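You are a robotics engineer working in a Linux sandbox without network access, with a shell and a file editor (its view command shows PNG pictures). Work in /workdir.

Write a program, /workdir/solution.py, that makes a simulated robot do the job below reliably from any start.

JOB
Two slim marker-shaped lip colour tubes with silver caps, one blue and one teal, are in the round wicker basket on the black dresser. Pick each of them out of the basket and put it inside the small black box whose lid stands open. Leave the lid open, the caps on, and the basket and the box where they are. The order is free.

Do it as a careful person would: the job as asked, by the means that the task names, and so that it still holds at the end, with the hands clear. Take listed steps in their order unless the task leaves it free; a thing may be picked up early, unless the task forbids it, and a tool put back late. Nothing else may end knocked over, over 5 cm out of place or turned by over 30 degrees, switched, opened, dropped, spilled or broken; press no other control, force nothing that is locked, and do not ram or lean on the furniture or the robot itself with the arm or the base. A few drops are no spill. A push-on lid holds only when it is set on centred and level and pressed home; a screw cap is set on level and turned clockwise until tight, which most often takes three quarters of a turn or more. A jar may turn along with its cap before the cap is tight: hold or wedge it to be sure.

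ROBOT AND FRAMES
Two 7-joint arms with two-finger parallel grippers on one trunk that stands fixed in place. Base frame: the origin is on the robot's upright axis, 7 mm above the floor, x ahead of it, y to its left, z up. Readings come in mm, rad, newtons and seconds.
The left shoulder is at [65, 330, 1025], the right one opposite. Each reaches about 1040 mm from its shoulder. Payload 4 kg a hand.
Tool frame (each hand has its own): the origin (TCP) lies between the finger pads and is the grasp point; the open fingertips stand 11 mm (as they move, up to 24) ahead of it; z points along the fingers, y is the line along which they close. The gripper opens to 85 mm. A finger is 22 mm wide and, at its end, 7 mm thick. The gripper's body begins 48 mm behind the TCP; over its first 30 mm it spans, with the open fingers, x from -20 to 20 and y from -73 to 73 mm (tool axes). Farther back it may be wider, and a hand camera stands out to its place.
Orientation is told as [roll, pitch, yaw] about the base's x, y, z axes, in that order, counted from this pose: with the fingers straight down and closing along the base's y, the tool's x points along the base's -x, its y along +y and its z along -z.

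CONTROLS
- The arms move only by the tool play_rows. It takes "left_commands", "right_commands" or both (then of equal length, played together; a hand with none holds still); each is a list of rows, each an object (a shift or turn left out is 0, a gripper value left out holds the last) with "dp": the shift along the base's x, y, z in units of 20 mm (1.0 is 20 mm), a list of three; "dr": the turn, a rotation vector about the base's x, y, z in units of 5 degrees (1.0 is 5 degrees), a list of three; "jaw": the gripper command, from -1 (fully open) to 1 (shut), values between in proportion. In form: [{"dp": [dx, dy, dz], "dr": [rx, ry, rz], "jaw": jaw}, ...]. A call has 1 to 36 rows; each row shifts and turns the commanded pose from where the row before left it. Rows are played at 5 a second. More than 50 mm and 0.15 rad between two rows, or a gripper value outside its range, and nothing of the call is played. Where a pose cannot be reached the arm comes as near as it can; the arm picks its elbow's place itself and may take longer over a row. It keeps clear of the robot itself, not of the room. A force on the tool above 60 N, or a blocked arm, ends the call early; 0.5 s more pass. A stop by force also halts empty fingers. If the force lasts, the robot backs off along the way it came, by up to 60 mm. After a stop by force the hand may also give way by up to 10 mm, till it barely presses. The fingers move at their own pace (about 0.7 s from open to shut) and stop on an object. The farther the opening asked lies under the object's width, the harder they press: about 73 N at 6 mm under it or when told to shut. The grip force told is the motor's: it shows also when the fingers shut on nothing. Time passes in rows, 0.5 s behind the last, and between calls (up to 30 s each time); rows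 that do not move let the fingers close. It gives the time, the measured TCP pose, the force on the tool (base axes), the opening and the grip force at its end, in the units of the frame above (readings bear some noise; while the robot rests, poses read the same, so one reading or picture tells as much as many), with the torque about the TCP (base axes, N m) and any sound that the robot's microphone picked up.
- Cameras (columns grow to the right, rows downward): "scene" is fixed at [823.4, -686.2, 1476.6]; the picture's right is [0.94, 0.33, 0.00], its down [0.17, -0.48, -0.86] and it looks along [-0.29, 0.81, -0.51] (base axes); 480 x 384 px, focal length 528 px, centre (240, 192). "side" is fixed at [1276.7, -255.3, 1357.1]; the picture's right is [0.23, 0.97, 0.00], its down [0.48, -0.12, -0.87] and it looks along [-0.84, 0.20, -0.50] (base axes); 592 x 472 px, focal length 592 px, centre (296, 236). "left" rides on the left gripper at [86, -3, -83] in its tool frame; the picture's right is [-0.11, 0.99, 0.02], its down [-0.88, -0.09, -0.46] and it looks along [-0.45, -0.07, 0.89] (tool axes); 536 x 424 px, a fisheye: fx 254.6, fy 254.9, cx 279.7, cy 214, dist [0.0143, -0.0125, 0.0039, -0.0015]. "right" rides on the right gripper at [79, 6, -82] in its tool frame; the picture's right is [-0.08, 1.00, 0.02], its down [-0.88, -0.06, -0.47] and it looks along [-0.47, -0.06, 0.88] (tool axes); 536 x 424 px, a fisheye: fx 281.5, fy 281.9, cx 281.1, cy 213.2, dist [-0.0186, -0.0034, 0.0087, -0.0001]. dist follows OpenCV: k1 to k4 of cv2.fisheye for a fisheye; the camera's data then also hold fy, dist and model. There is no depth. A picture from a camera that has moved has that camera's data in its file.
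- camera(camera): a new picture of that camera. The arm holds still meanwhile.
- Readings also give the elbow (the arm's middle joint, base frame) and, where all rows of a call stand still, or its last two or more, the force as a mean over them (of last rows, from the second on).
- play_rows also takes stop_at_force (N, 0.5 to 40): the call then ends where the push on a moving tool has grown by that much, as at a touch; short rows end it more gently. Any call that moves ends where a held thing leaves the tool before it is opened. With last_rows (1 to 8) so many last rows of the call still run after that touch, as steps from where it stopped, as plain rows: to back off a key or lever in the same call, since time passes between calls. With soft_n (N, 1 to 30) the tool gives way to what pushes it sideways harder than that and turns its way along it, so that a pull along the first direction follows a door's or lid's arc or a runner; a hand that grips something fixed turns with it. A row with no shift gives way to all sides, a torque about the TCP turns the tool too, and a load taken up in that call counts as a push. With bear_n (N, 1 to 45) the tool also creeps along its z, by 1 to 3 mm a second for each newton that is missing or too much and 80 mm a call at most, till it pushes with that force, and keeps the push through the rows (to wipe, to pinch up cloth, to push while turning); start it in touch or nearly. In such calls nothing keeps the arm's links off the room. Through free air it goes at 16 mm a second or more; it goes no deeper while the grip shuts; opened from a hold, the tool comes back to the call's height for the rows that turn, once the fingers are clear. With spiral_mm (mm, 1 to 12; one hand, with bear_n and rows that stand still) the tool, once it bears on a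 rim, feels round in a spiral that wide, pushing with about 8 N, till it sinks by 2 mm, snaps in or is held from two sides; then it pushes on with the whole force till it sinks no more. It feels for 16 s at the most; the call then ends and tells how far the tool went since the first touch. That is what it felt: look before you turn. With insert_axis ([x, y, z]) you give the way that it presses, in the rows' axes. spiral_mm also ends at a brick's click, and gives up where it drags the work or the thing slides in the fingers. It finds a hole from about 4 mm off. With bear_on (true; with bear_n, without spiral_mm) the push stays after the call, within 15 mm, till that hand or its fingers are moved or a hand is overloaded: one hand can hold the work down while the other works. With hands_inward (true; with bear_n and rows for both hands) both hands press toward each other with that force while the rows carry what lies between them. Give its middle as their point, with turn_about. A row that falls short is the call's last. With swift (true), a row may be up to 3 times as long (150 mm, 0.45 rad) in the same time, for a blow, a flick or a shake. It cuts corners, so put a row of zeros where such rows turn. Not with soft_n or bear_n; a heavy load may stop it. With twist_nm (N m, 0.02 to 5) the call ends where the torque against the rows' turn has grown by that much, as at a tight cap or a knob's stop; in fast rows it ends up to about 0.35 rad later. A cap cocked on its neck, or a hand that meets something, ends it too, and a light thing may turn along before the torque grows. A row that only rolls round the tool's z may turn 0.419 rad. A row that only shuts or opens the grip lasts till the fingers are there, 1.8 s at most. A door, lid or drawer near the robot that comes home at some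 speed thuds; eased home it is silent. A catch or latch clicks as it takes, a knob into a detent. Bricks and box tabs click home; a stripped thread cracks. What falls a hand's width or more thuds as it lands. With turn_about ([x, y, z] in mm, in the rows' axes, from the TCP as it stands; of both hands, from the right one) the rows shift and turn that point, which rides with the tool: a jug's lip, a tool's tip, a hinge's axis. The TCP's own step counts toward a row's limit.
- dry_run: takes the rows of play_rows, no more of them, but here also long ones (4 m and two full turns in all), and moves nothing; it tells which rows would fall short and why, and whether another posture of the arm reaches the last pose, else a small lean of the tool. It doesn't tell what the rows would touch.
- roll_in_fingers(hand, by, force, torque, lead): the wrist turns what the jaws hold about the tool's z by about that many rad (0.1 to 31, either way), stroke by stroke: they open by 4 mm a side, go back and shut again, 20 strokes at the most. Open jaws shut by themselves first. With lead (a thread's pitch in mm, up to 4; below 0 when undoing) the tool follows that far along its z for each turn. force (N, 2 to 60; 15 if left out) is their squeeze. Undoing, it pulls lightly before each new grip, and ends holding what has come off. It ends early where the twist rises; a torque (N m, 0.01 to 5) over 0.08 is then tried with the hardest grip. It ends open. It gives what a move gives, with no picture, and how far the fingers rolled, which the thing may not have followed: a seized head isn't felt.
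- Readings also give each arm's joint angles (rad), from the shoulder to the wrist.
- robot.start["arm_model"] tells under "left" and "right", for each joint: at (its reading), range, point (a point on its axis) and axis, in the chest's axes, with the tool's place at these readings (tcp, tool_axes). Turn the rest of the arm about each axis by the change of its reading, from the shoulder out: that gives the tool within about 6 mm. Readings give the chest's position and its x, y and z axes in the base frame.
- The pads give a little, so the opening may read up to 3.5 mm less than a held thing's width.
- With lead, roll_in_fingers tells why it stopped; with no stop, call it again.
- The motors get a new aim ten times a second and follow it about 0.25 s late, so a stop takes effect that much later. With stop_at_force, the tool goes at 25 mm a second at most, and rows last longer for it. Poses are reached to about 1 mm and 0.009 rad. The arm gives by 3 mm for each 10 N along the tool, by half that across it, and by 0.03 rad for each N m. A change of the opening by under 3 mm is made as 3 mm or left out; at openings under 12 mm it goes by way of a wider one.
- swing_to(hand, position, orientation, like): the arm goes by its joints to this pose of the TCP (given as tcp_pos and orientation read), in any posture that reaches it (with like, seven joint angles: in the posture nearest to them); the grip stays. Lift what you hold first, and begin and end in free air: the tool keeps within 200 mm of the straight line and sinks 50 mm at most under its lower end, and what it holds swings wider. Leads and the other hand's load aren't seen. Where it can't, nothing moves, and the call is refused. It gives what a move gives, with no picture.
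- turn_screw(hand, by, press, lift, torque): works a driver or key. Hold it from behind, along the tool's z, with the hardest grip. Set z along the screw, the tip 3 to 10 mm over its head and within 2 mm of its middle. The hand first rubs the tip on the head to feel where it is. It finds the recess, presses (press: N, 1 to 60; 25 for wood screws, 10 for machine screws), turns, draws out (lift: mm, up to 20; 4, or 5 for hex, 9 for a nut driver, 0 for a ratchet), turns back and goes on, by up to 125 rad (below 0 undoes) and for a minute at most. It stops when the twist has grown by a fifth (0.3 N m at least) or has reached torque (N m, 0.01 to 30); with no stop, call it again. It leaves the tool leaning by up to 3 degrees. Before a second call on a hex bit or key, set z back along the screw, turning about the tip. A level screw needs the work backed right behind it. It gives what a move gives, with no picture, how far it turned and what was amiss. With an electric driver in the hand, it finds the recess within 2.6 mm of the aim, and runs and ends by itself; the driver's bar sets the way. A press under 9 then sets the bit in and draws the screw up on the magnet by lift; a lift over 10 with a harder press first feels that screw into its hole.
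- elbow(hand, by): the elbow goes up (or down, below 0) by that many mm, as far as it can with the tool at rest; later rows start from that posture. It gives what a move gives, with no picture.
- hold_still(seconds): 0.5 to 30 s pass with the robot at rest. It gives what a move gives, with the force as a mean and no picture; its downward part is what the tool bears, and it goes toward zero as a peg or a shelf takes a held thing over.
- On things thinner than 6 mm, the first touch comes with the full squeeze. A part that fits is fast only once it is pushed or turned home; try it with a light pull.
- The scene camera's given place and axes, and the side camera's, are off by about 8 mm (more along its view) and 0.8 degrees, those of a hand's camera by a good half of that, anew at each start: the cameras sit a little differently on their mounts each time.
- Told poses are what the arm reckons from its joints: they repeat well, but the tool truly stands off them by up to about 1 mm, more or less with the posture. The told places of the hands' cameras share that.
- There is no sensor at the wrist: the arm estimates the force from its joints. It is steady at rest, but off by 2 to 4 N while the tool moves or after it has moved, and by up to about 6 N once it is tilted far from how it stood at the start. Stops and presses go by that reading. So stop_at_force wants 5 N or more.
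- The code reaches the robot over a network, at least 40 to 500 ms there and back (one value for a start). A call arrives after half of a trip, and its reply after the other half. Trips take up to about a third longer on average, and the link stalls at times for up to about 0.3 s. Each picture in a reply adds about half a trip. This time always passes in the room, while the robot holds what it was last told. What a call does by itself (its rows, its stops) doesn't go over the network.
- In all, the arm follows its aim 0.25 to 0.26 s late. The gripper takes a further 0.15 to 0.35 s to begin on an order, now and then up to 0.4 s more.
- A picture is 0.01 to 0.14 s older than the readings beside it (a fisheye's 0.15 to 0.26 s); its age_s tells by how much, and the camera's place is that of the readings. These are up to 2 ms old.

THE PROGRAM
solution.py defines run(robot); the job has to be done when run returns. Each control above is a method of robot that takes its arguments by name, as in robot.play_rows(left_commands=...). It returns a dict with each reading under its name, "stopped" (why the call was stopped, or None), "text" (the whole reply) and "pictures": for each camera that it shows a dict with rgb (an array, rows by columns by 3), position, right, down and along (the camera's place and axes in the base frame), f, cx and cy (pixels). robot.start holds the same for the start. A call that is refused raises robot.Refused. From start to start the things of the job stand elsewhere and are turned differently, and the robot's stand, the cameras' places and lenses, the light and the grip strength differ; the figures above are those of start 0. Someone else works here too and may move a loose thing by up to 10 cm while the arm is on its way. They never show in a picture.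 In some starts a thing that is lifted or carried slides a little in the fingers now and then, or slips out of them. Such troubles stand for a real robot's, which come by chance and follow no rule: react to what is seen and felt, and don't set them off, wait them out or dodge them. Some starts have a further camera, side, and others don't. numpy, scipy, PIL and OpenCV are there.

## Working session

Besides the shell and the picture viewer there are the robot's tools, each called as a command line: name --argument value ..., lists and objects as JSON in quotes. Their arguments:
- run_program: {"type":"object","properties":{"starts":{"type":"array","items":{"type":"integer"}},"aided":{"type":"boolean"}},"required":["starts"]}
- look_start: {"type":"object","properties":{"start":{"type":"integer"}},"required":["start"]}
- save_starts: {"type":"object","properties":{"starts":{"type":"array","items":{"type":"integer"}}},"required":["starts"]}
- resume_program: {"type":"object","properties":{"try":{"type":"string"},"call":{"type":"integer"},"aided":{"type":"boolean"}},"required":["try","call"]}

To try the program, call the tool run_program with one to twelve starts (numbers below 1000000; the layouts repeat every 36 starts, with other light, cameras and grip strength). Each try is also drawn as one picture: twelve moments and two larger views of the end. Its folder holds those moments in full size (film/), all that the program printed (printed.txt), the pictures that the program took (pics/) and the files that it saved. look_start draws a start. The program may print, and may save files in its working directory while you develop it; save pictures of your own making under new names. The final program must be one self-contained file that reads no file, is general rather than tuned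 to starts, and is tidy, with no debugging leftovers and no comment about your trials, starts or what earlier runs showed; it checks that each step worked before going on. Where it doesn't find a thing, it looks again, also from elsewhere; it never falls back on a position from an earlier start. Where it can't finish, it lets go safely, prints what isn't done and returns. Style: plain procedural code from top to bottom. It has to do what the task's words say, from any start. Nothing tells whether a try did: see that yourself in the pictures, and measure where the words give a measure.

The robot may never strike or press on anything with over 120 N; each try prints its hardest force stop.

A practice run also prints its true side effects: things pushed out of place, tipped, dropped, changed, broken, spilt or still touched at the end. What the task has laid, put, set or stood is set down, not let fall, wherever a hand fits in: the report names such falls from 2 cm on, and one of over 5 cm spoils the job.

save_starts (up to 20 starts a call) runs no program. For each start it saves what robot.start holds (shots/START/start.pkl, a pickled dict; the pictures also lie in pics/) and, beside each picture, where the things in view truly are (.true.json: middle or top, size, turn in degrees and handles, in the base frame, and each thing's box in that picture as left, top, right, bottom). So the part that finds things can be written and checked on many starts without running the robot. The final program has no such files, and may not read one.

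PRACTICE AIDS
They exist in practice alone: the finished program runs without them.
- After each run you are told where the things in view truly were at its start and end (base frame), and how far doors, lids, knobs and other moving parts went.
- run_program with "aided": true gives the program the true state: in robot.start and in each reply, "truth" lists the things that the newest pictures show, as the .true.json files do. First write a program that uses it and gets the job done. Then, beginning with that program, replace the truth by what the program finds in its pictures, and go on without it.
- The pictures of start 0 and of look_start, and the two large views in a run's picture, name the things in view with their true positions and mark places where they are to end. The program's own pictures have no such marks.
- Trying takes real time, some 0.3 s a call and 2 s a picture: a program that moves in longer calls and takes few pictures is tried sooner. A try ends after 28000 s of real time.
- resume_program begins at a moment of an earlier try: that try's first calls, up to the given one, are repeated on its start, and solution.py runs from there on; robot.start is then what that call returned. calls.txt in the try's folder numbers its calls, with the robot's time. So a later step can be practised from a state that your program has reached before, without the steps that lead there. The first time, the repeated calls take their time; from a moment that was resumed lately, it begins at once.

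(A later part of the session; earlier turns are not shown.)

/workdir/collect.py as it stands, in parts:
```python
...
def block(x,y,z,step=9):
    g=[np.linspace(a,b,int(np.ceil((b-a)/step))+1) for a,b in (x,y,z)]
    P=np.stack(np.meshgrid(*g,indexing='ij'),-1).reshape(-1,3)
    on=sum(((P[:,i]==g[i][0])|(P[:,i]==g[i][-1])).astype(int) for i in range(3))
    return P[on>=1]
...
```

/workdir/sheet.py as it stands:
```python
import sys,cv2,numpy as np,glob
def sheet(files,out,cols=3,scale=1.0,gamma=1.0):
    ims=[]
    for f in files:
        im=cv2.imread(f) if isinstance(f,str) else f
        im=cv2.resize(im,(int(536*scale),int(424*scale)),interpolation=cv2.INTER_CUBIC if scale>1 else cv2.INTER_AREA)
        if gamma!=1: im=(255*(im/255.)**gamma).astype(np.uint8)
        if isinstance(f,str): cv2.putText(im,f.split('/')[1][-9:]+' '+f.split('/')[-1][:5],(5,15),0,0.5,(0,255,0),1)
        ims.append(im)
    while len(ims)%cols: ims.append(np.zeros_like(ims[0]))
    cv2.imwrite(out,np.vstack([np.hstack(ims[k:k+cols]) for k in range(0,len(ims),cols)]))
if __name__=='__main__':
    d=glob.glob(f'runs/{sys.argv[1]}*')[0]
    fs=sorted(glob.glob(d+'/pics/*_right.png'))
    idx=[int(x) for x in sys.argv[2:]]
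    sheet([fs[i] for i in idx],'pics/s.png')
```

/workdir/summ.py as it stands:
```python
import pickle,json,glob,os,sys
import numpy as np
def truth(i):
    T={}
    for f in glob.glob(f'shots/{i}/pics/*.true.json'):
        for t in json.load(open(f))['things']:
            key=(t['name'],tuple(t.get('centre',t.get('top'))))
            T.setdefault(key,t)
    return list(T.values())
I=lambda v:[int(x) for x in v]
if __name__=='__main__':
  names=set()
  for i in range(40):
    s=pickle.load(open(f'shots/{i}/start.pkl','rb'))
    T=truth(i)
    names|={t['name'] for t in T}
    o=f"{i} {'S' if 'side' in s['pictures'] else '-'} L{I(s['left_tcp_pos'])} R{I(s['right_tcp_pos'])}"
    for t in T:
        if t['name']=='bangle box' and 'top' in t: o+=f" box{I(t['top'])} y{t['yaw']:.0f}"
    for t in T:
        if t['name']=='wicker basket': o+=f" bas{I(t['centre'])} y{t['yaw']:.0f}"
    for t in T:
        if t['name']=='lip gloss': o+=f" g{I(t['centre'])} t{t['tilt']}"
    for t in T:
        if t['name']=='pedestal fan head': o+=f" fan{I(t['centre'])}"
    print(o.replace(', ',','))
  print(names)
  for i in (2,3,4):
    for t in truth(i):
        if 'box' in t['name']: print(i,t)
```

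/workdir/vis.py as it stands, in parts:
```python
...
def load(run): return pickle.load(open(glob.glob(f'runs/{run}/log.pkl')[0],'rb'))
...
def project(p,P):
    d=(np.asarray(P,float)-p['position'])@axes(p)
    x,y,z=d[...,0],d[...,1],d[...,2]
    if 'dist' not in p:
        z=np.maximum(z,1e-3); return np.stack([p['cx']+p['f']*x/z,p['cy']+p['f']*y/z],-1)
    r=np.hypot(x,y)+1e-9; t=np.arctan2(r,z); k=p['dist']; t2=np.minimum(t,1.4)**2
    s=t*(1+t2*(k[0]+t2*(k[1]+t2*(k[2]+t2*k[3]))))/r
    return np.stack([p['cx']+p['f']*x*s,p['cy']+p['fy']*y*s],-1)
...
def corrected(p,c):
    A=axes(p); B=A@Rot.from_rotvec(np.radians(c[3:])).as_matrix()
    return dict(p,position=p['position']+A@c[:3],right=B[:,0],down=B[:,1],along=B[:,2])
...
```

```bash
cd /workdir && python3 sheet.py 005_start1 1 2 3 4 5 6 7 8 9 10 11 12 && cp pics/s.png pics/s1.png && python3 sheet.py 005_start1 13 14 15 16 17 18 19 20 21 22 23 24 && cp pics/s.png pics/s2.png; python3 summ.py | head -42
```

```text
0 S L[309,212,1108] R[499,-335,1109] box[820,15,867] y-121 bas[659,133,911] y-40 g[640,149,904] t0 g[678,117,904] t0 fan[495,369,1170]
1 S L[294,234,1240] R[449,-98,1110] box[846,31,868] y-117 bas[669,204,912] y-40 g[649,220,905] t0 g[688,188,905] t0 fan[507,426,1171]
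2 S L[373,335,1166] R[344,-485,1166] box[517,-615,883] y179 bas[510,-420,926] y-101 g[515,-395,920] t0 g[506,-444,920] t0 fan[583,-145,1185]
3 S L[329,182,1204] R[365,-88,1181] box[905,-70,865] y58 g[703,166,902] t0 g[742,135,902] t0 fan[562,385,1168]
4 S L[373,335,1129] R[313,-336,1216] box[527,-602,865] y-39 bas[523,-400,909] y-80 g[518,-375,902] t0 g[527,-424,902] t0 fan[577,-92,1168]
5 S L[278,560,1129] R[499,-335,1129] box[832,-8,872] y52 g[635,145,909] t0 g[670,109,909] t0 fan[501,351,1175]
6 S L[354,125,1205] R[351,-133,1157] g[682,67,902] t0 g[724,39,902] t0 fan[575,330,1168]
7 S L[421,185,1147] R[351,-132,1194] box[872,-93,874] y2 bas[658,110,918] y-45 g[640,128,911] t0 g[676,92,911] t0 fan[506,376,1177]
8 S L[370,-66,1170] R[376,-500,1133] box[522,-555,864] y-32 bas[547,-359,908] y-83 g[544,-334,901] t0 g[550,-384,901] t0 fan[599,-64,1167]
9 S L[352,131,1203] R[362,-99,1150] box[797,-54,875] y-29 bas[670,86,919] y-51 g[654,106,912] t0 g[685,67,912] t0 fan[552,340,1178]
10 S L[344,152,1239] R[402,-221,1169] box[799,-114,866] y-79 g[676,67,903] t0 g[715,36,903] t0 fan[538,296,1169]
11 S L[336,170,1203] R[423,-179,1122] box[837,-61,880] y20 bas[644,111,924] y-63 g[633,133,917] t0 g[656,89,917] t0 fan[504,366,1183]
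12 S L[355,121,1179] R[352,-131,1205] box[815,-106,878] y-139 bas[681,13,922] y-31 g[660,26,915] t0 g[703,0,915] t0 fan[567,267,1181]
13 S L[401,224,1142] R[453,-75,1116] box[822,48,874] y-5 bas[670,183,918] y-55 g[655,203,911] t0 g[684,162,911] t0 fan[501,435,1177]
14 S L[327,185,1252] R[352,-130,1211] g[682,126,917] t0 g[716,88,917] t0 fan[563,349,1183]
15 S L[342,156,1193] R[349,-140,1160] box[821,-47,864] y-61 g[673,103,901] t0 g[704,64,901] t0 fan[540,352,1167]
16 S L[373,335,1128] R[357,-408,1171]
17 S L[324,191,1146] R[430,-159,1114] box[835,-21,872] y-134 bas[666,116,916] y-38 g[646,132,909] t0 g[685,101,909] t0 fan[523,367,1175]
18 S L[327,186,1204] R[374,-335,1128] box[870,-29,868] y-101 bas[626,177,912] y-42 g[607,194,905] t0 g[644,161,905] t0 fan[477,410,1171]
19 S L[284,245,1243] R[374,-38,1157] box[813,153,871] y-121 bas[637,188,914] y-50 g[621,208,908] t0 g[653,169,908] t0 fan[468,437,1173]
20 S L[336,169,1233] R[439,-133,1120] box[754,-89,877] y-131 bas[637,65,921] y-69 g[628,88,914] t0 g[646,41,914] t0 fan[512,328,1180]
21 S L[373,335,1129] R[367,-400,1197] box[478,-559,883] y175 bas[518,-387,927] y-98 g[522,-363,920] t0 g[515,-412,920] t0 fan[595,-106,1186]
22 S L[312,209,1177] R[356,-119,1165] box[825,-9,879] y-51 g[691,153,916] t0 g[723,115,916] t0 fan[545,392,1181]
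23 S L[423,179,1124] R[356,-120,1196] box[905,-83,882] y65 bas[749,79,926] y-53 g[734,99,919] t0 g[764,59,919] t0 fan[581,353,1185]
24 S L[373,335,1129] R[388,-445,1180] box[547,-598,866] y1 bas[543,-383,910] y-106 g[549,-359,903] t0 g[536,-407,903] t0 fan[597,-113,1169]
25 S L[415,196,1161] R[355,-123,1193] box[870,-98,874] y130 bas[691,151,918] y-52 g[676,171,911] t0 g[707,132,911] t0 fan[539,398,1177]
26 S L[418,192,1126] R[334,-173,1223] box[894,-151,884] y158 bas[715,70,928] y-64 g[704,92,921] t0 g[727,47,921] t0 fan[593,334,1187]
27 S L[375,-18,1238] R[378,-389,1158] box[569,-594,866] y6 bas[559,-349,910] y-73 g[552,-325,903] t0 g[566,-373,903] t0 fan[619,-82,1169]
28 S L[318,201,1134] R[362,-101,1141] box[817,-51,867] y100 bas[638,120,911] y-38 g[619,135,904] t0 g[658,105,904] t0 fan[514,367,1170]
29 S L[376,-8,1194] R[419,-493,1112] box[605,-560,871] y174 bas[603,-355,914] y-99 g[607,-331,908] t0 g[599,-380,908] t0 fan[625,-81,1173]
30 S L[374,-39,1227] R[373,-503,1125] box[505,-571,884] y-74 bas[537,-367,928] y-76 g[531,-343,921] t0 g[543,-391,921] t0 fan[596,-80,1187]
31 S L[329,180,1224] R[371,-63,1204] box[833,13,875] y-113 g[637,215,912] t0 g[683,196,912] t0 fan[487,427,1178]
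32 S L[411,205,1142] R[447,-101,1121] bas[734,144,923] y-34 g[713,158,916] t0 g[755,131,916] t0 fan[563,382,1182]
33 S L[439,135,1112] R[426,-170,1145] box[863,-113,871] y114 bas[686,10,915] y-41 g[667,26,908] t0 g[705,-7,908] t0 fan[576,275,1174]
34 S L[342,155,1189] R[413,-202,1136] box[720,-95,871] y178 g[713,101,908] t0 g[706,52,908] t0
35 S L[373,334,1129] R[407,-526,1116] box[496,-622,874] y178 bas[504,-361,918] y-73 g[496,-337,911] t0 g[511,-385,911] t0
36 S L[411,205,1109] R[373,-336,1129] box[819,15,867] y-121 bas[659,133,911] y-40 g[640,149,904] t0 g[678,117,904] t0 fan[495,369,1170]
37 S L[400,226,1131] R[444,-116,1110] box[846,31,868] y-117 bas[669,204,912] y-40 g[649,220,905] t0 g[688,188,905] t0 fan[507,426,1171]
38 S L[373,336,1128] R[332,-430,1207] box[517,-615,883] y179 bas[510,-420,926] y-101 g[515,-395,920] t0 g[506,-444,920] t0 fan[583,-145,1185]
39 S L[408,210,1140] R[438,-139,1135] box[905,-70,865] y58 bas[723,151,909] y-39 g[703,166,902] t0 g[742,135,902] t0 fan[562,385,1168]
{'hair serum bottle cap', 'make-up pouch', 'pedestal fan head', 'pedestal fan speed switch', 'wicker basket', 'pedestal fan swing knob', 'bangle box', 'hair serum bottle', 'talc bottle', 'pedestal fan neck', 'talc bottle cap', 'body lotion bottle cap', 'lip gloss', 'bangle box lid', 'face wash tube', 'face wash tube cap', 'lip gloss cap', 'body mist pump', 'pedestal fan blades'}
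2 {'name': 'bangle box', 'top': [517.0, -615.0, 883.0], 'size': [93.0, 76.0], 'yaw': 179.0}
```

View /workdir/pics/s1.png

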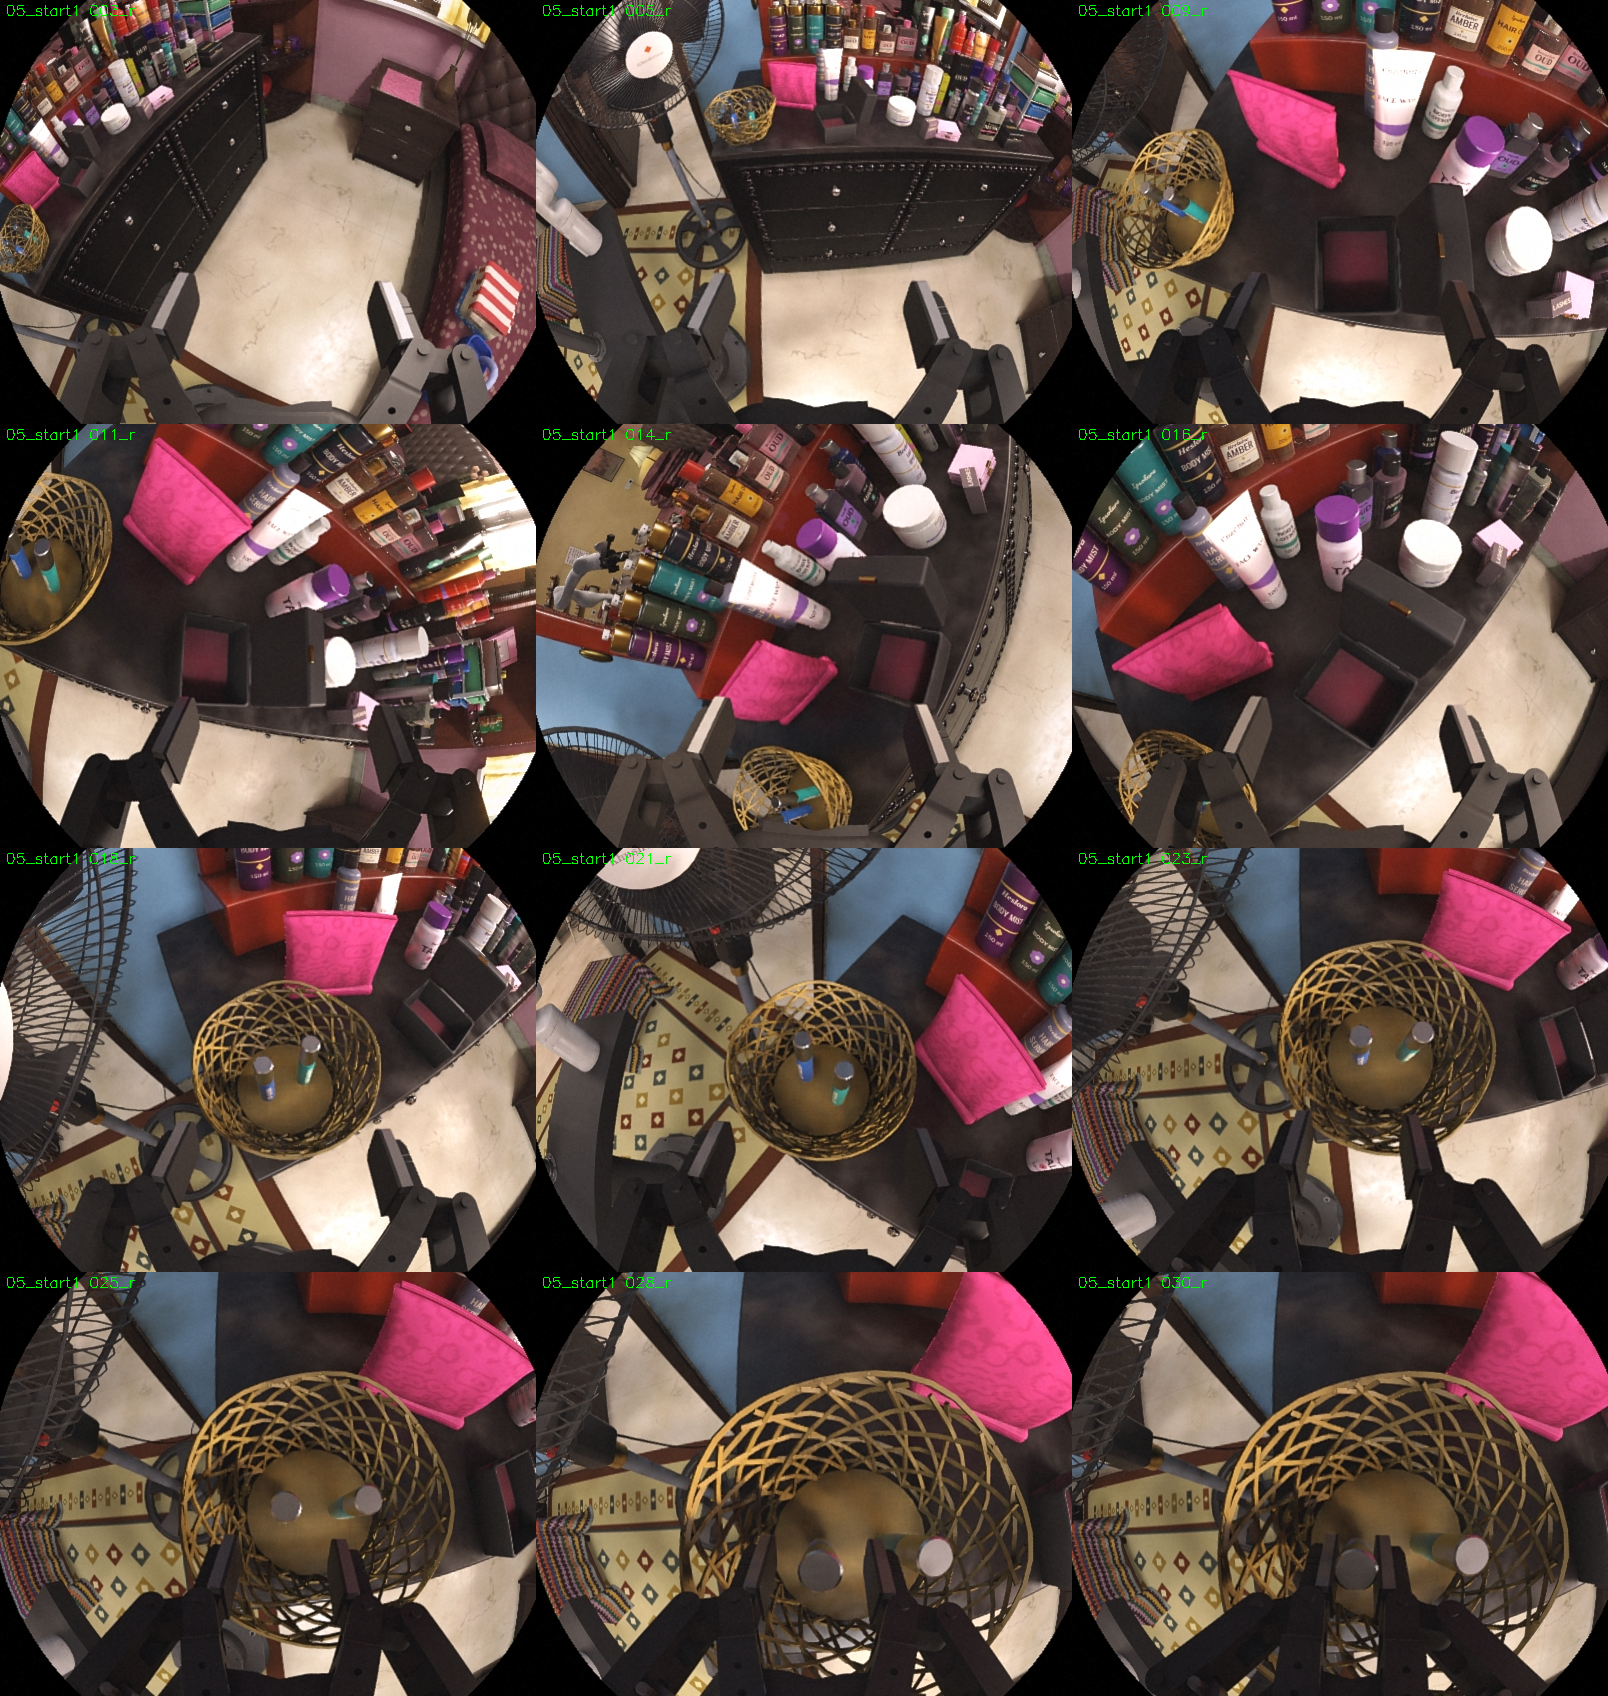

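View /workdir/pics/s2.png

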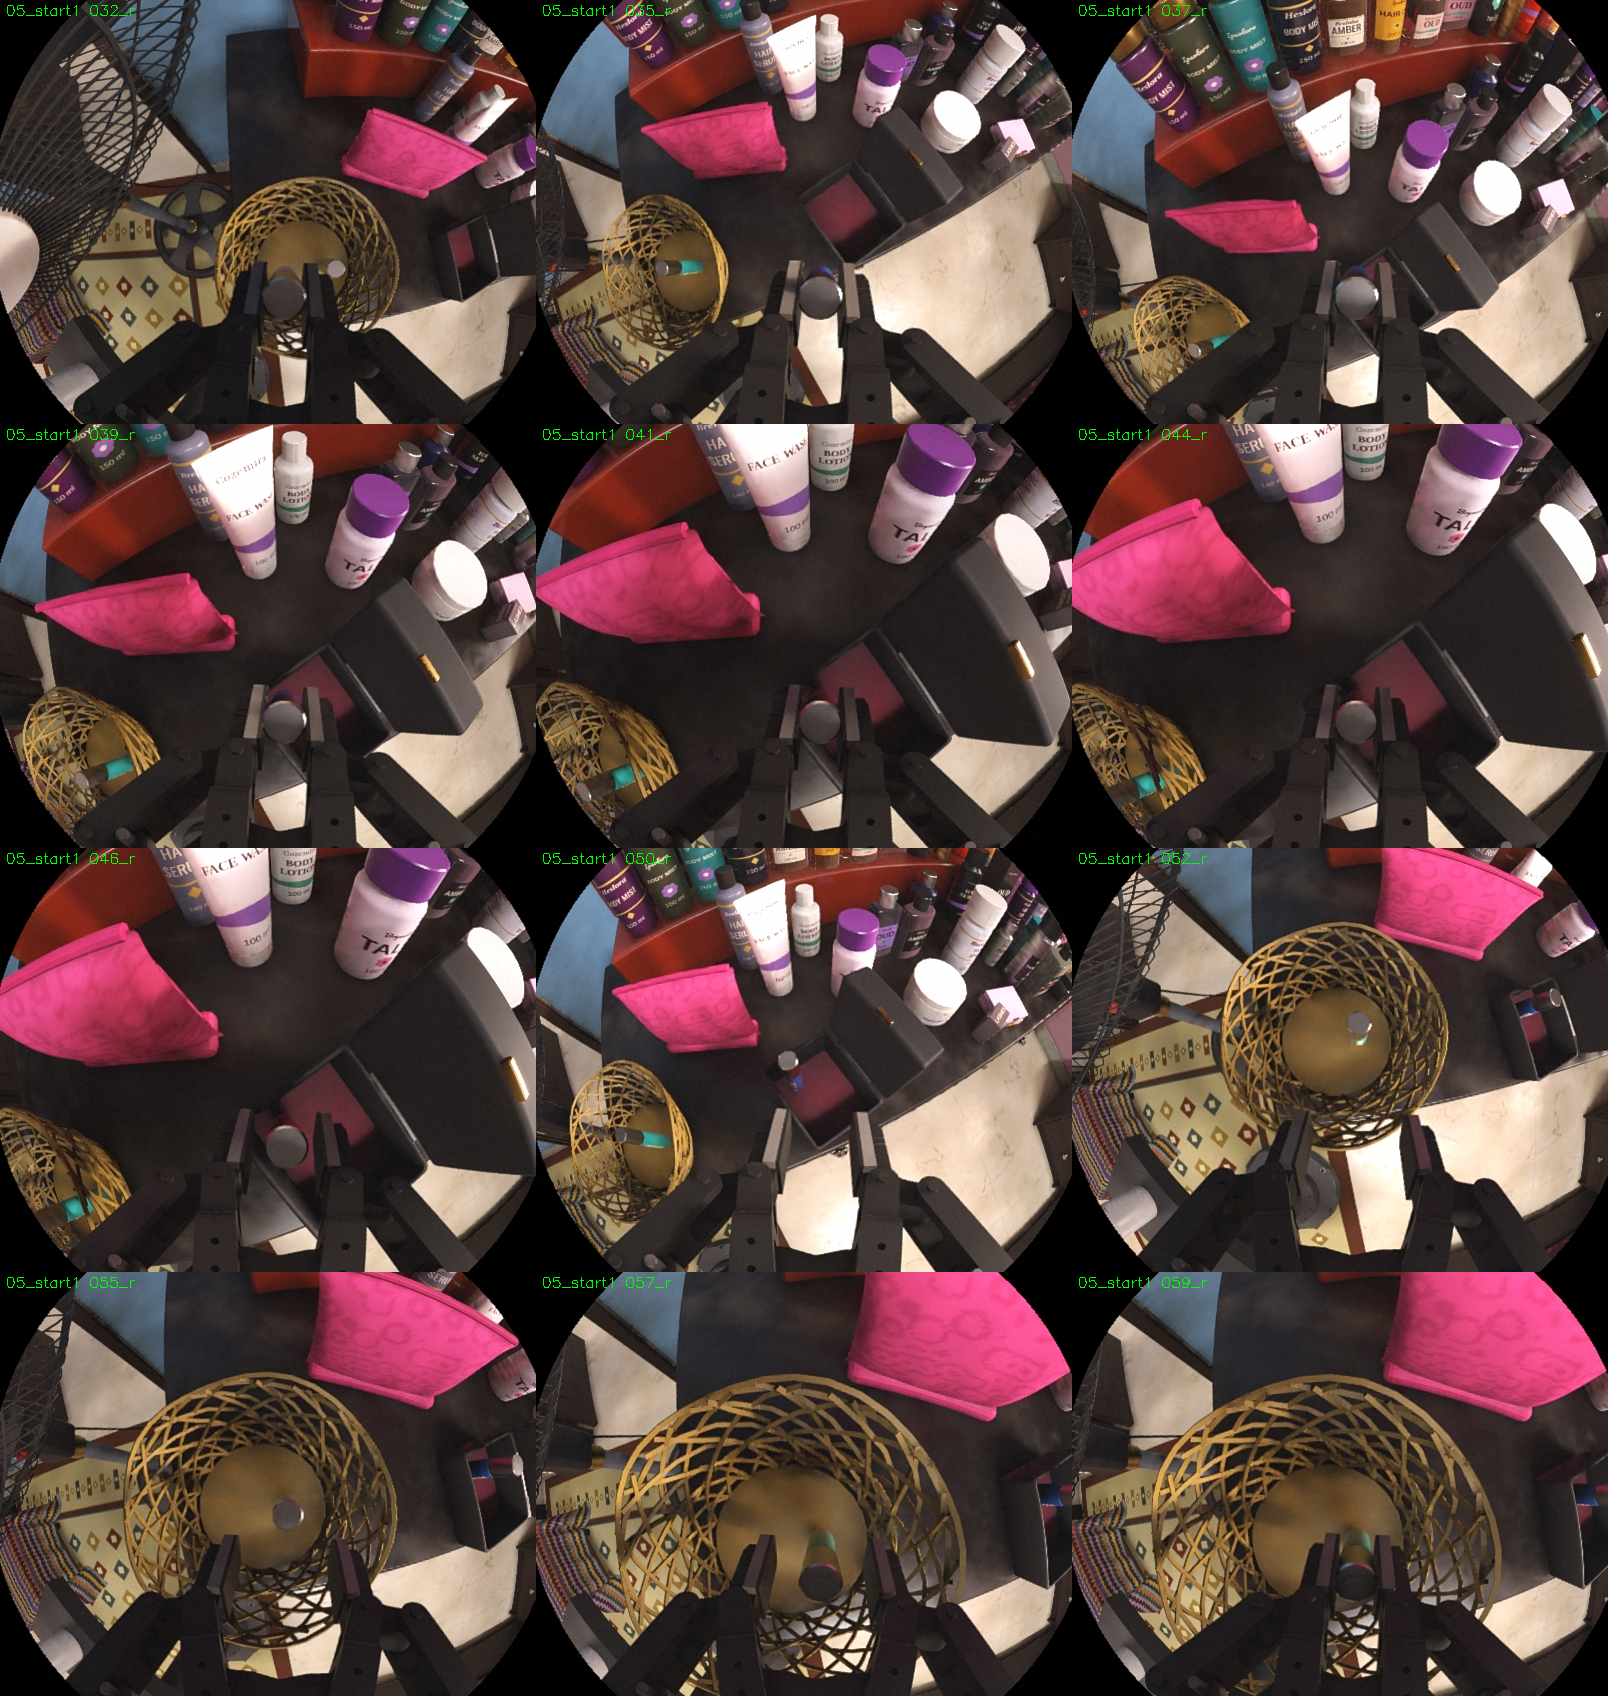

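```bash
cd /workdir && cat > t4.py <<'E'
from vis import *
C=pickle.load(open('cal005.pkl','rb'))
rows=[]
for s in (2,4,5,7,9,11):
    L=load(f'005_start{s}'); V=[l for l in L if l['tag']=='box']
    T=V[-1]['T']; b=T['bangle box'][0]; o=np.array(b['centre'])-[0,0,4]; yaw=b['yaw']
    Rb=Rot.from_euler('z',yaw,degrees=True).as_matrix()
    g=np.arange(-100,100.,0.8); X,Y=np.meshgrid(g,-g+20)
    P=np.stack([X,Y,np.full_like(X,55)],-1)@Rb.T+o
    r=[];acc=0
    for k,l in enumerate(V):
        p=corrected(l['pic'],C[s][0]+C[s][k+1]); uv=project(p,P).astype('f4')
        im=cv2.remap(p['rgb'],uv[...,0],uv[...,1],cv2.INTER_LINEAR)
        r.append((255*np.clip(im/140.,0,1)**0.7).astype('u1')[...,::-1])
    lg=np.log(cv2.GaussianBlur(p['rgb'].astype('f4'),(0,0),1.2)+10)
    a=lg[...,1]-lg[...,0]; bb=lg[...,2]-lg[...,1]
    ch=np.stack([128+150*bb,128+150*a*0,128-150*a],-1).clip(0,255).astype('u1')
    r.append(cv2.remap(ch,uv[...,0],uv[...,1],cv2.INTER_LINEAR))
    rows.append(np.hstack(r))
cv2.imwrite('pics/s.png',np.vstack(rows))
E
python3 t4.py
```

```text
(no output)
```

View /workdir/pics/s.png

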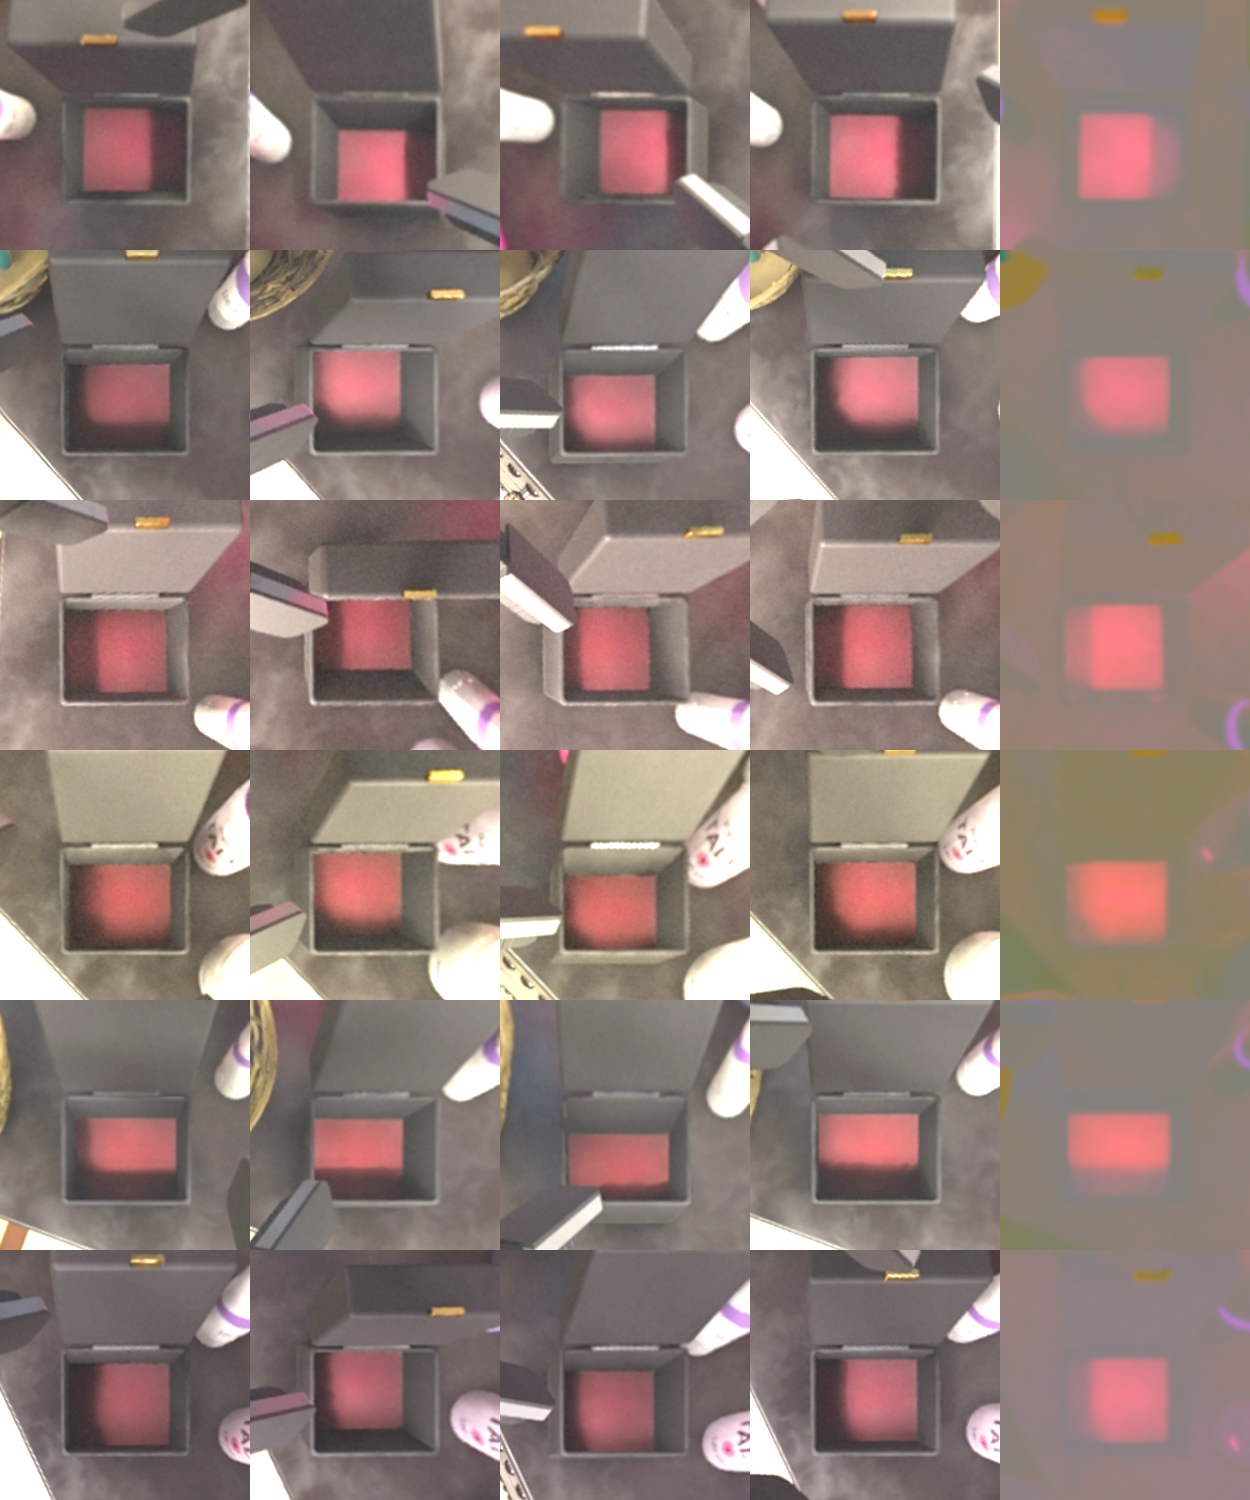

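```bash
cd /workdir && mkdir -p src && cat > src/a_geometry.py <<'E'
"""Moves the two lip colour tubes from the wicker basket into the open black box.

The right arm does the work. Each tube is taken near its top with a slanted hand and is
stood upright on the floor of the box. Lengths are in mm and angles in degrees.
"""
import itertools

import cv2
import numpy as np
from scipy import ndimage
from scipy.spatial.transform import Rotation

# The robot
SHOULDER = np.array([60.0, -330.0, 1025.0])
UPPER_ARM, FOREARM, HAND_LENGTH = 420.8, 314.3, 309.6
REACH = 728.0
FINGERS_DOWN = np.diag([-1.0, 1.0, -1.0])
CAMERA_IN_TOOL = np.array([79.0, 0.0, -82.0])
PAD_CORNER = np.array([-9.0, 0.0, 22.0])
UP = np.array([0.0, 0.0, 1.0])

# The things; heights count from the dresser's top
DRESSER_NOMINAL = 870.0
TUBE_RADIUS, TUBE_LENGTH, BODY_LENGTH = 9.0, 98.0, 64.0
BOX_X, BOX_Y, BOX_HEIGHT, BOX_WALL, BOX_FLOOR = 52.5, 44.0, 55.0, 4.0, 4.0
LID_LENGTH, LID_DEPTH = 90.0, 33.0
BASKET_FOOT, BASKET_RIM, BASKET_HEIGHT, BASKET_FLOOR = 57.0, 91.0, 95.0, 5.0
COLOURS = ("blue", "teal")


class Trouble(Exception):
    """A step could not be done."""


# ---------------------------------------------------------------- geometry

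def unit(v):
    return v / np.maximum(np.linalg.norm(v, axis=-1, keepdims=True), 1e-9)


def heading(azimuth):
    a = np.radians(azimuth)
    return np.stack([np.cos(a), np.sin(a), np.zeros_like(a)], -1)


def turn(axes, angles):
    return Rotation.from_euler(axes, angles, degrees=True).as_matrix()


def azimuth_of(point):
    """The direction in which a point lies from the shoulder."""
    return np.degrees(np.arctan2(point[1] - SHOULDER[1], point[0] - SHOULDER[0]))


def slanted(azimuth, tilt):
    """Tool axes with the fingers leaning from straight down toward an azimuth, camera on top."""
    azimuth, tilt = np.broadcast_arrays(azimuth, tilt)
    return turn("yz", np.stack([tilt, azimuth + 180.0], -1)) @ FINGERS_DOWN


def stretch(position, axes):
    """The distance from shoulder to wrist for a tool pose."""
    return np.linalg.norm(position - HAND_LENGTH * axes[..., 2] - SHOULDER, axis=-1)


def grid(*ranges):
    return np.stack(np.meshgrid(*ranges, indexing="ij"), -1).reshape(-1, len(ranges)).astype(float)


def block_points(x, y, z, step=9.0):
    """Points on the faces of a block."""
    sides = [np.linspace(a, b, int(np.ceil((b - a) / step)) + 1) for a, b in (x, y, z)]
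    points = grid(*sides)
    return points[((points == points.min(0)) | (points == points.max(0))).any(1)]


def hand_parts(opening):
    """The gripper as convex clouds of points in the tool frame; the two pads come first."""
    half = opening / 2
    tip = 24 - 13 * (opening / 85) ** 2
    pad = block_points((-11, 11), (half, half + 7), (tip - 36, tip), 7.5)
    pad[:, 1] += (pad[:, 1] - half) * np.clip((tip - pad[:, 2]) / 20, 0, 1)
    knuckle = block_points((-19, 19), (half, half + 13), (-60, tip - 38), 13)
    link = np.array([[x, y, z] for x in (-14, 0, 14) for y, z in
                     np.linspace((half + 30, tip - 44), (59 + opening / 5, -68), 6)]
                    + [[x, half, tip - 38] for x in (-14, 14)])
    wrist = np.array([40 * heading(a) + z * UP for a in range(0, 360, 20) for z in range(-100, -260, -25)])
    fingers = [part * (1, side, 1) for part in (pad, knuckle, link) for side in (1, -1)]
    return fingers + [block_points((-20, 20), (-42, 42), (-100, -48), 21),
                      block_points((-52, -30), (-15, 15), (-119, -82), 11),
                      block_points((65, 98), (-15, 15), (-111, -80), 17),
                      block_points((40, 80), (-48, 48), (-163, -142), 24), wrist]


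def climb(score, start, spread, rounds=14, count=120):
    """Maximises a function of rows of parameters by sampling in a shrinking cloud."""
    rng = np.random.default_rng(0)
    best, spread = np.array(start, float), np.array(spread, float)
    for _ in range(rounds):
        trials = np.vstack([best, best + spread * rng.standard_normal((count, len(best)))])
        top = trials[np.argsort(-score(trials))[:count // 12]]
        best = max((top[0], top.mean(0)), key=lambda x: score(x[None])[0])
        spread = 0.45 * spread + 0.55 * np.sqrt(((top - best) ** 2).mean(0))
    return best, score(best[None])[0]


E
cat > src/b_pictures.py <<'E'
# ---------------------------------------------------------------- pictures

def ramp(x, low, high):
    return np.clip((x - low) / (high - low), 0, 1)


def project(view, points):
    d = ((np.asarray(points) - view["origin"]) @ view["axes"]).astype(np.float32)
    x, y, z = d[..., 0], d[..., 1], d[..., 2]
    if view["dist"] is None:
        scale = 1 / np.maximum(z, 1e-3)
    else:
        r = np.hypot(x, y) + 1e-6
        angle = np.arctan2(r, z)
        scale = angle * lens_factor(view, angle) / r
    return np.stack([x * scale, y * scale], -1) * view["focal"] + view["centre"]


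def lens_factor(view, angle):
    a, k = np.minimum(angle, 1.4) ** 2, view["dist"]
    return 1 + a * (k[0] + a * (k[1] + a * (k[2] + a * k[3])))


def camera_rays(view, pixels):
    """Directions of a hand camera's pixels, in the camera's own axes."""
    xy = (pixels - view["centre"]) / view["focal"]
    radius = np.linalg.norm(xy, axis=-1, keepdims=True) + 1e-9
    angle = radius
    for _ in range(6):
        angle = radius / lens_factor(view, angle)
    return np.concatenate([xy / radius * np.sin(angle), np.cos(angle)], -1)


def sample(view, layer, points):
    """A layer's values where the points appear; NaN where the picture doesn't show them."""
    pixels = project(view, points).astype(np.float32)
    flat = pixels.reshape(-1, 2)
    flat = np.pad(flat, ((0, -len(flat) % 1000), (0, 0))).reshape(-1, 1000, 2)
    values = cv2.remap(view[layer], flat, None, cv2.INTER_LINEAR, borderValue=np.nan)
    return values.ravel()[:pixels.size // 2].reshape(pixels.shape[:-1])


def seen_mean(values, axis=0, least=1):
    """The mean over what was seen, counting at least so many values."""
    values = np.asarray(values)
    return np.nansum(values, axis) / np.maximum(np.isfinite(values).sum(axis), least)


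def mount(view, correction):
    """Sets a hand camera's place from its told place and a correction in its own axes."""
    view["origin"] = view["told_origin"] + view["told_axes"] @ correction[:3]
    view["axes"] = view["told_axes"] @ Rotation.from_rotvec(np.radians(correction[3:])).as_matrix()


def make_view(picture, hand=None, correction=np.zeros(6)):
    """Turns a picture into layers of brightness and of the colours that the job's things have."""
    rgb = picture["rgb"]
    view = {"rgb": rgb, "hand": hand, "dist": picture.get("dist"),
            "told_origin": np.array(picture["position"], float),
            "told_axes": np.array([picture["right"], picture["down"], picture["along"]], float).T,
            "focal": np.array([picture["f"], picture.get("fy", picture["f"])], np.float32),
            "centre": np.array([picture["cx"], picture["cy"]], np.float32)}
    mount(view, correction)
    image = rgb.astype(np.float32)
    blurred = cv2.GaussianBlur(image, (0, 0), 0.9)
    light = np.log(cv2.GaussianBlur(image.mean(2), (0, 0), 0.7) + 10)
    grey = blurred.mean(2)
    cast = np.median(blurred[(grey > 22) & (grey < 80)] / grey[(grey > 22) & (grey < 80), None], axis=0)
    red, green, blue = np.moveaxis(np.log(blurred / cast + 10), 2, 0)
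    a, b = green - red, blue - green
    layers = {
        "light": light,
        "warmth": red - blue,
        "blue": ramp(b, 0.15, 0.35) * ramp(a, 0.0, 0.2),
        "teal": ramp(a, 0.15, 0.45) * ramp(-b, -0.2, -0.1),
        "lining": ramp(-a, 0.1, 0.4) * ramp(b, -0.2, -0.08) * ramp(-b, -0.42, -0.28),
        "gold": ramp(-b, 0.12, 0.35) * ramp(a, -0.55, -0.35),
        "black": ramp(-light, -4.9, -4.4) * ramp(-np.hypot(a, b), -0.3, -0.15),
    }
    hidden = np.zeros(grey.shape, np.uint8)
    if hand is not None:
        position, axes, opening = hand
        for part in hand_parts(opening)[:7]:
            outline = cv2.convexHull(project(view, position + part @ axes.T).astype(np.int32))
            cv2.fillConvexPoly(hidden, outline, 1)
        hidden |= ndimage.binary_opening(grey < 6, iterations=5, border_value=1)
        hidden = cv2.dilate(hidden, np.ones((7, 7), np.uint8))
    for name, layer in layers.items():
        view[name] = np.where(hidden, np.nan, layer).astype(np.float32)
    return view


def from_above(view, layer, centre, height, half, step):
    """A square map of a layer on a level plane; rows run along x and columns along y."""
    side = np.arange(-half, half + step / 2, step)
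    points = grid(centre[0] + side, centre[1] + side, [height])
    return sample(view, layer, points).reshape(len(side), len(side))


E
cat > src/d_box.py <<'E'
# ---------------------------------------------------------------- the box

def box_frame(pose):
    """Origins and axes for rows of (x, y, z, yaw); the hinge is on the side of the y axis."""
    return pose[..., :3], turn("z", pose[..., 3:4])


def in_box_frame(pose, points):
    origin, axes = box_frame(pose)
    return origin[:, None] + points @ np.swapaxes(axes, 1, 2)


def lid_points(angles, points):
    """Box coordinates of points given across, along and behind the lid's inner face."""
    a = np.radians(np.asarray(angles))[..., None]
    across, along, behind = points.T
    return np.stack(np.broadcast_arrays(across, BOX_Y - along * np.cos(a) + behind * np.sin(a),
                                        BOX_HEIGHT + along * np.sin(a) + behind * np.cos(a)), -1)


def ridge(middle, left, right):
    """How much a line stands out brighter than both of its sides, from about -1 to 1."""
    return np.tanh((2 * middle - np.maximum(left, right) - (left + right) / 2) / 0.25)


def rim_score(views, poses):
    x, y = BOX_X - BOX_WALL / 2, BOX_Y - BOX_WALL / 2
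    lines = [[(x, t * y), (-x, t * y), (t * x, y), (t * x, -y)] for t in np.linspace(-0.9, 0.9, 15)]
    middle = np.c_[np.reshape(lines, (-1, 2)), np.full(60, BOX_HEIGHT)]
    across = np.tile([[3.5, 0, 0], [3.5, 0, 0], [0, 3.5, 0], [0, 3.5, 0]], (15, 1))
    points = [in_box_frame(poses, p) for p in (middle, middle - across, middle + across)]
    values = [ridge(*[sample(view, "light", p) for p in points]) for view in views]
    return seen_mean(np.concatenate(values, 1), 1, 45 * len(views))


def lining_score(views, poses):
    """High where the floor is red and the rim is not."""
    floor = grid(np.linspace(-40, 40, 6), np.linspace(-32, 32, 5), [BOX_FLOOR])
    rim = block_points((-BOX_X, BOX_X), (-BOX_Y, BOX_Y), (BOX_HEIGHT, BOX_HEIGHT), 200)
    rim = np.vstack([rim, rim * (0, 1, 1), rim * (1, 0, 1), rim * (0.5, 1, 1), rim * (1, 0.5, 1)])
    floor, rim = [seen_mean([sample(v, "lining", in_box_frame(poses, p)) for v in views], (0, 2))
                  for p in (floor, rim)]
    return floor - rim


def rim_candidates(views, centre, heights, half, step=1.5):
    """Poses at which a rectangle of bright ridges lies over a red floor."""
    n = lambda length: int(round(length / step))
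    shifted = lambda m, d, axis: np.roll(m, d, axis) + np.roll(m, -d, axis)
    found = []
    for z in heights:
        rims = [from_above(v, "light", centre, z + BOX_HEIGHT, half, step) for v in views]
        floor = seen_mean([from_above(v, "lining", centre, z + BOX_FLOOR, half, step) for v in views])
        size, middle = floor.shape[::-1], (floor.shape[0] - 1) / 2
        for yaw in np.arange(0, 90, 3.0):
            warp = cv2.getRotationMatrix2D((middle, middle), -yaw, 1)
            turned = [cv2.warpAffine(m, warp, size, borderValue=np.nan) for m in rims]
            lines = [seen_mean([ridge(m, np.roll(m, n(4), k), np.roll(m, -n(4), k)) for m in turned])
                     for k in (0, 1)]
            lines = [cv2.blur(lines[0], (n(78), 1)), cv2.blur(lines[1], (1, n(78)))]
            red = cv2.blur(cv2.warpAffine(floor.astype(np.float32), warp, size), (n(80), n(80)))
            for quarter, sides in enumerate([(BOX_X, BOX_Y), (BOX_Y, BOX_X)]):
                score = sum(shifted(lines[k], n(sides[k] - BOX_WALL / 2), k) for k in (0, 1)) / 4
                score = score * ramp(red, 0.05, 0.3) + 0.2 * red
                i, j = np.unravel_index(score.argmax(), score.shape)
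                offset = turn("z", yaw) @ [(i - middle) * step, (j - middle) * step, 0]
                found.append((score[i, j], centre[0] + offset[0], centre[1] + offset[1], z, yaw + 90 * quarter))
    return np.array(sorted(found, reverse=True))[:, 1:]


def lid_score(views, pose, angles):
    """High where the gold latch and the black lid are seen at these angles of the lid."""
    origin, axes = box_frame(pose)

    def mean(layer, points):
        return seen_mean([sample(v, layer, origin + lid_points(angles, points) @ axes.T) for v in views], (0, 2))

    latch = grid(np.linspace(-7, 7, 5), [LID_LENGTH + 0.5], [3])
    beside = grid([-24, -17, 17, 24], [LID_LENGTH + 0.5], [3])
    slab = grid(np.linspace(-45, 45, 5), [40, 60, 80], [8, 25])
    return mean("gold", latch) - mean("gold", beside) + 0.5 * mean("black", slab)


def fit_box(views, centre, heights, half):
    """The box's pose and lid angle, or None if the views don't show the box there."""
    spread_z = 2.5 if len(heights) > 1 else 0.0
    score = lambda poses: rim_score(views, poses) + 0.2 * lining_score(views, poses)
    fits = [climb(score, start, (1.5, 1.5, spread_z, 1.5), 10, 60)
            for start in rim_candidates(views, centre, heights, half)[:4]]
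    pose, value = max(fits, key=lambda fit: fit[1])
    angles = np.arange(85, 135, 0.5)
    sides = [pose, pose + (0, 0, 0, 180)]
    lids = np.array([ndimage.uniform_filter1d(lid_score(views, side, angles), 5) for side in sides])
    side, k = np.unravel_index(lids.argmax(), lids.shape)
    return {"pose": sides[side], "lid": angles[k], "score": value, "lids": lids.max(1),
            "red": lining_score(views, pose[None])[0]}


E
cat > dev.py <<'E'
import glob,pickle,time,numpy as np
exec(''.join(open(f).read() for f in sorted(glob.glob('/workdir/src/*.py'))))
np.set_printoptions(precision=2,suppress=True,linewidth=220)
def load(run): return pickle.load(open(glob.glob(f'/workdir/runs/{run}/log.pkl')[0],'rb'))
def mk(l,c=np.zeros(6)):
    if l['cam']!='right' or 'pose' not in l: return make_view(l['pic'])
    return make_view(l['pic'],(*l['pose'],l['opening']),c)
wrap=lambda a,m=360:(a+m/2)%m-m/2
E
cat > t5.py <<'E'
from dev import *
C=pickle.load(open('cal005.pkl','rb'))
for s in C:
    L=load(f'005_start{s}'); B=[l for l in L if l['tag']=='box']
    V=[mk(l,C[s][0]+C[s][k+1]) for k,l in enumerate(B)]
    T=B[-1]['T']; b=T['bangle box'][0]; o=np.array(b['centre'])-[0,0,4]
    t=time.time(); f=fit_box(V,o+[25,-20,0],np.arange(850,895,5),130)
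    print(s,f['pose'][:3]-o,'yaw %.1f'%wrap(f['pose'][3]-b['yaw']),'lid',f['lid'],T.get('bangle box lid',[{}])[0].get('now'),'sc %.2f red %.2f'%(f['score'],f['red']),f['lids'],'t %.1f'%(time.time()-t))
    for v in V:
        g=fit_box([v],o+[25,-20,0],[f['pose'][2]],170); print('     ',g['pose']-f['pose'],g['lid'],'%.2f'%g['score'],end='')
    print()
E
python3 t5.py
```

```text
Traceback (most recent call last):
  File "/workdir/t5.py", line 7, in <module>
    t=time.time(); f=fit_box(V,o+[25,-20,0],np.arange(850,895,5),130)
                     ~~~~~~~^^^^^^^^^^^^^^^^^^^^^^^^^^^^^^^^^^^^^^^^^
  File "<string>", line 298, in fit_box
  File "<string>", line 286, in lid_score
  File "<string>", line 281, in mean
ValueError: operands could not be broadcast together with remapped shapes [original->remapped]: (100,5,3)->(100,newaxis,newaxis) (3,3,1)->(3,newaxis,newaxis)  and requested shape (5,1)
```

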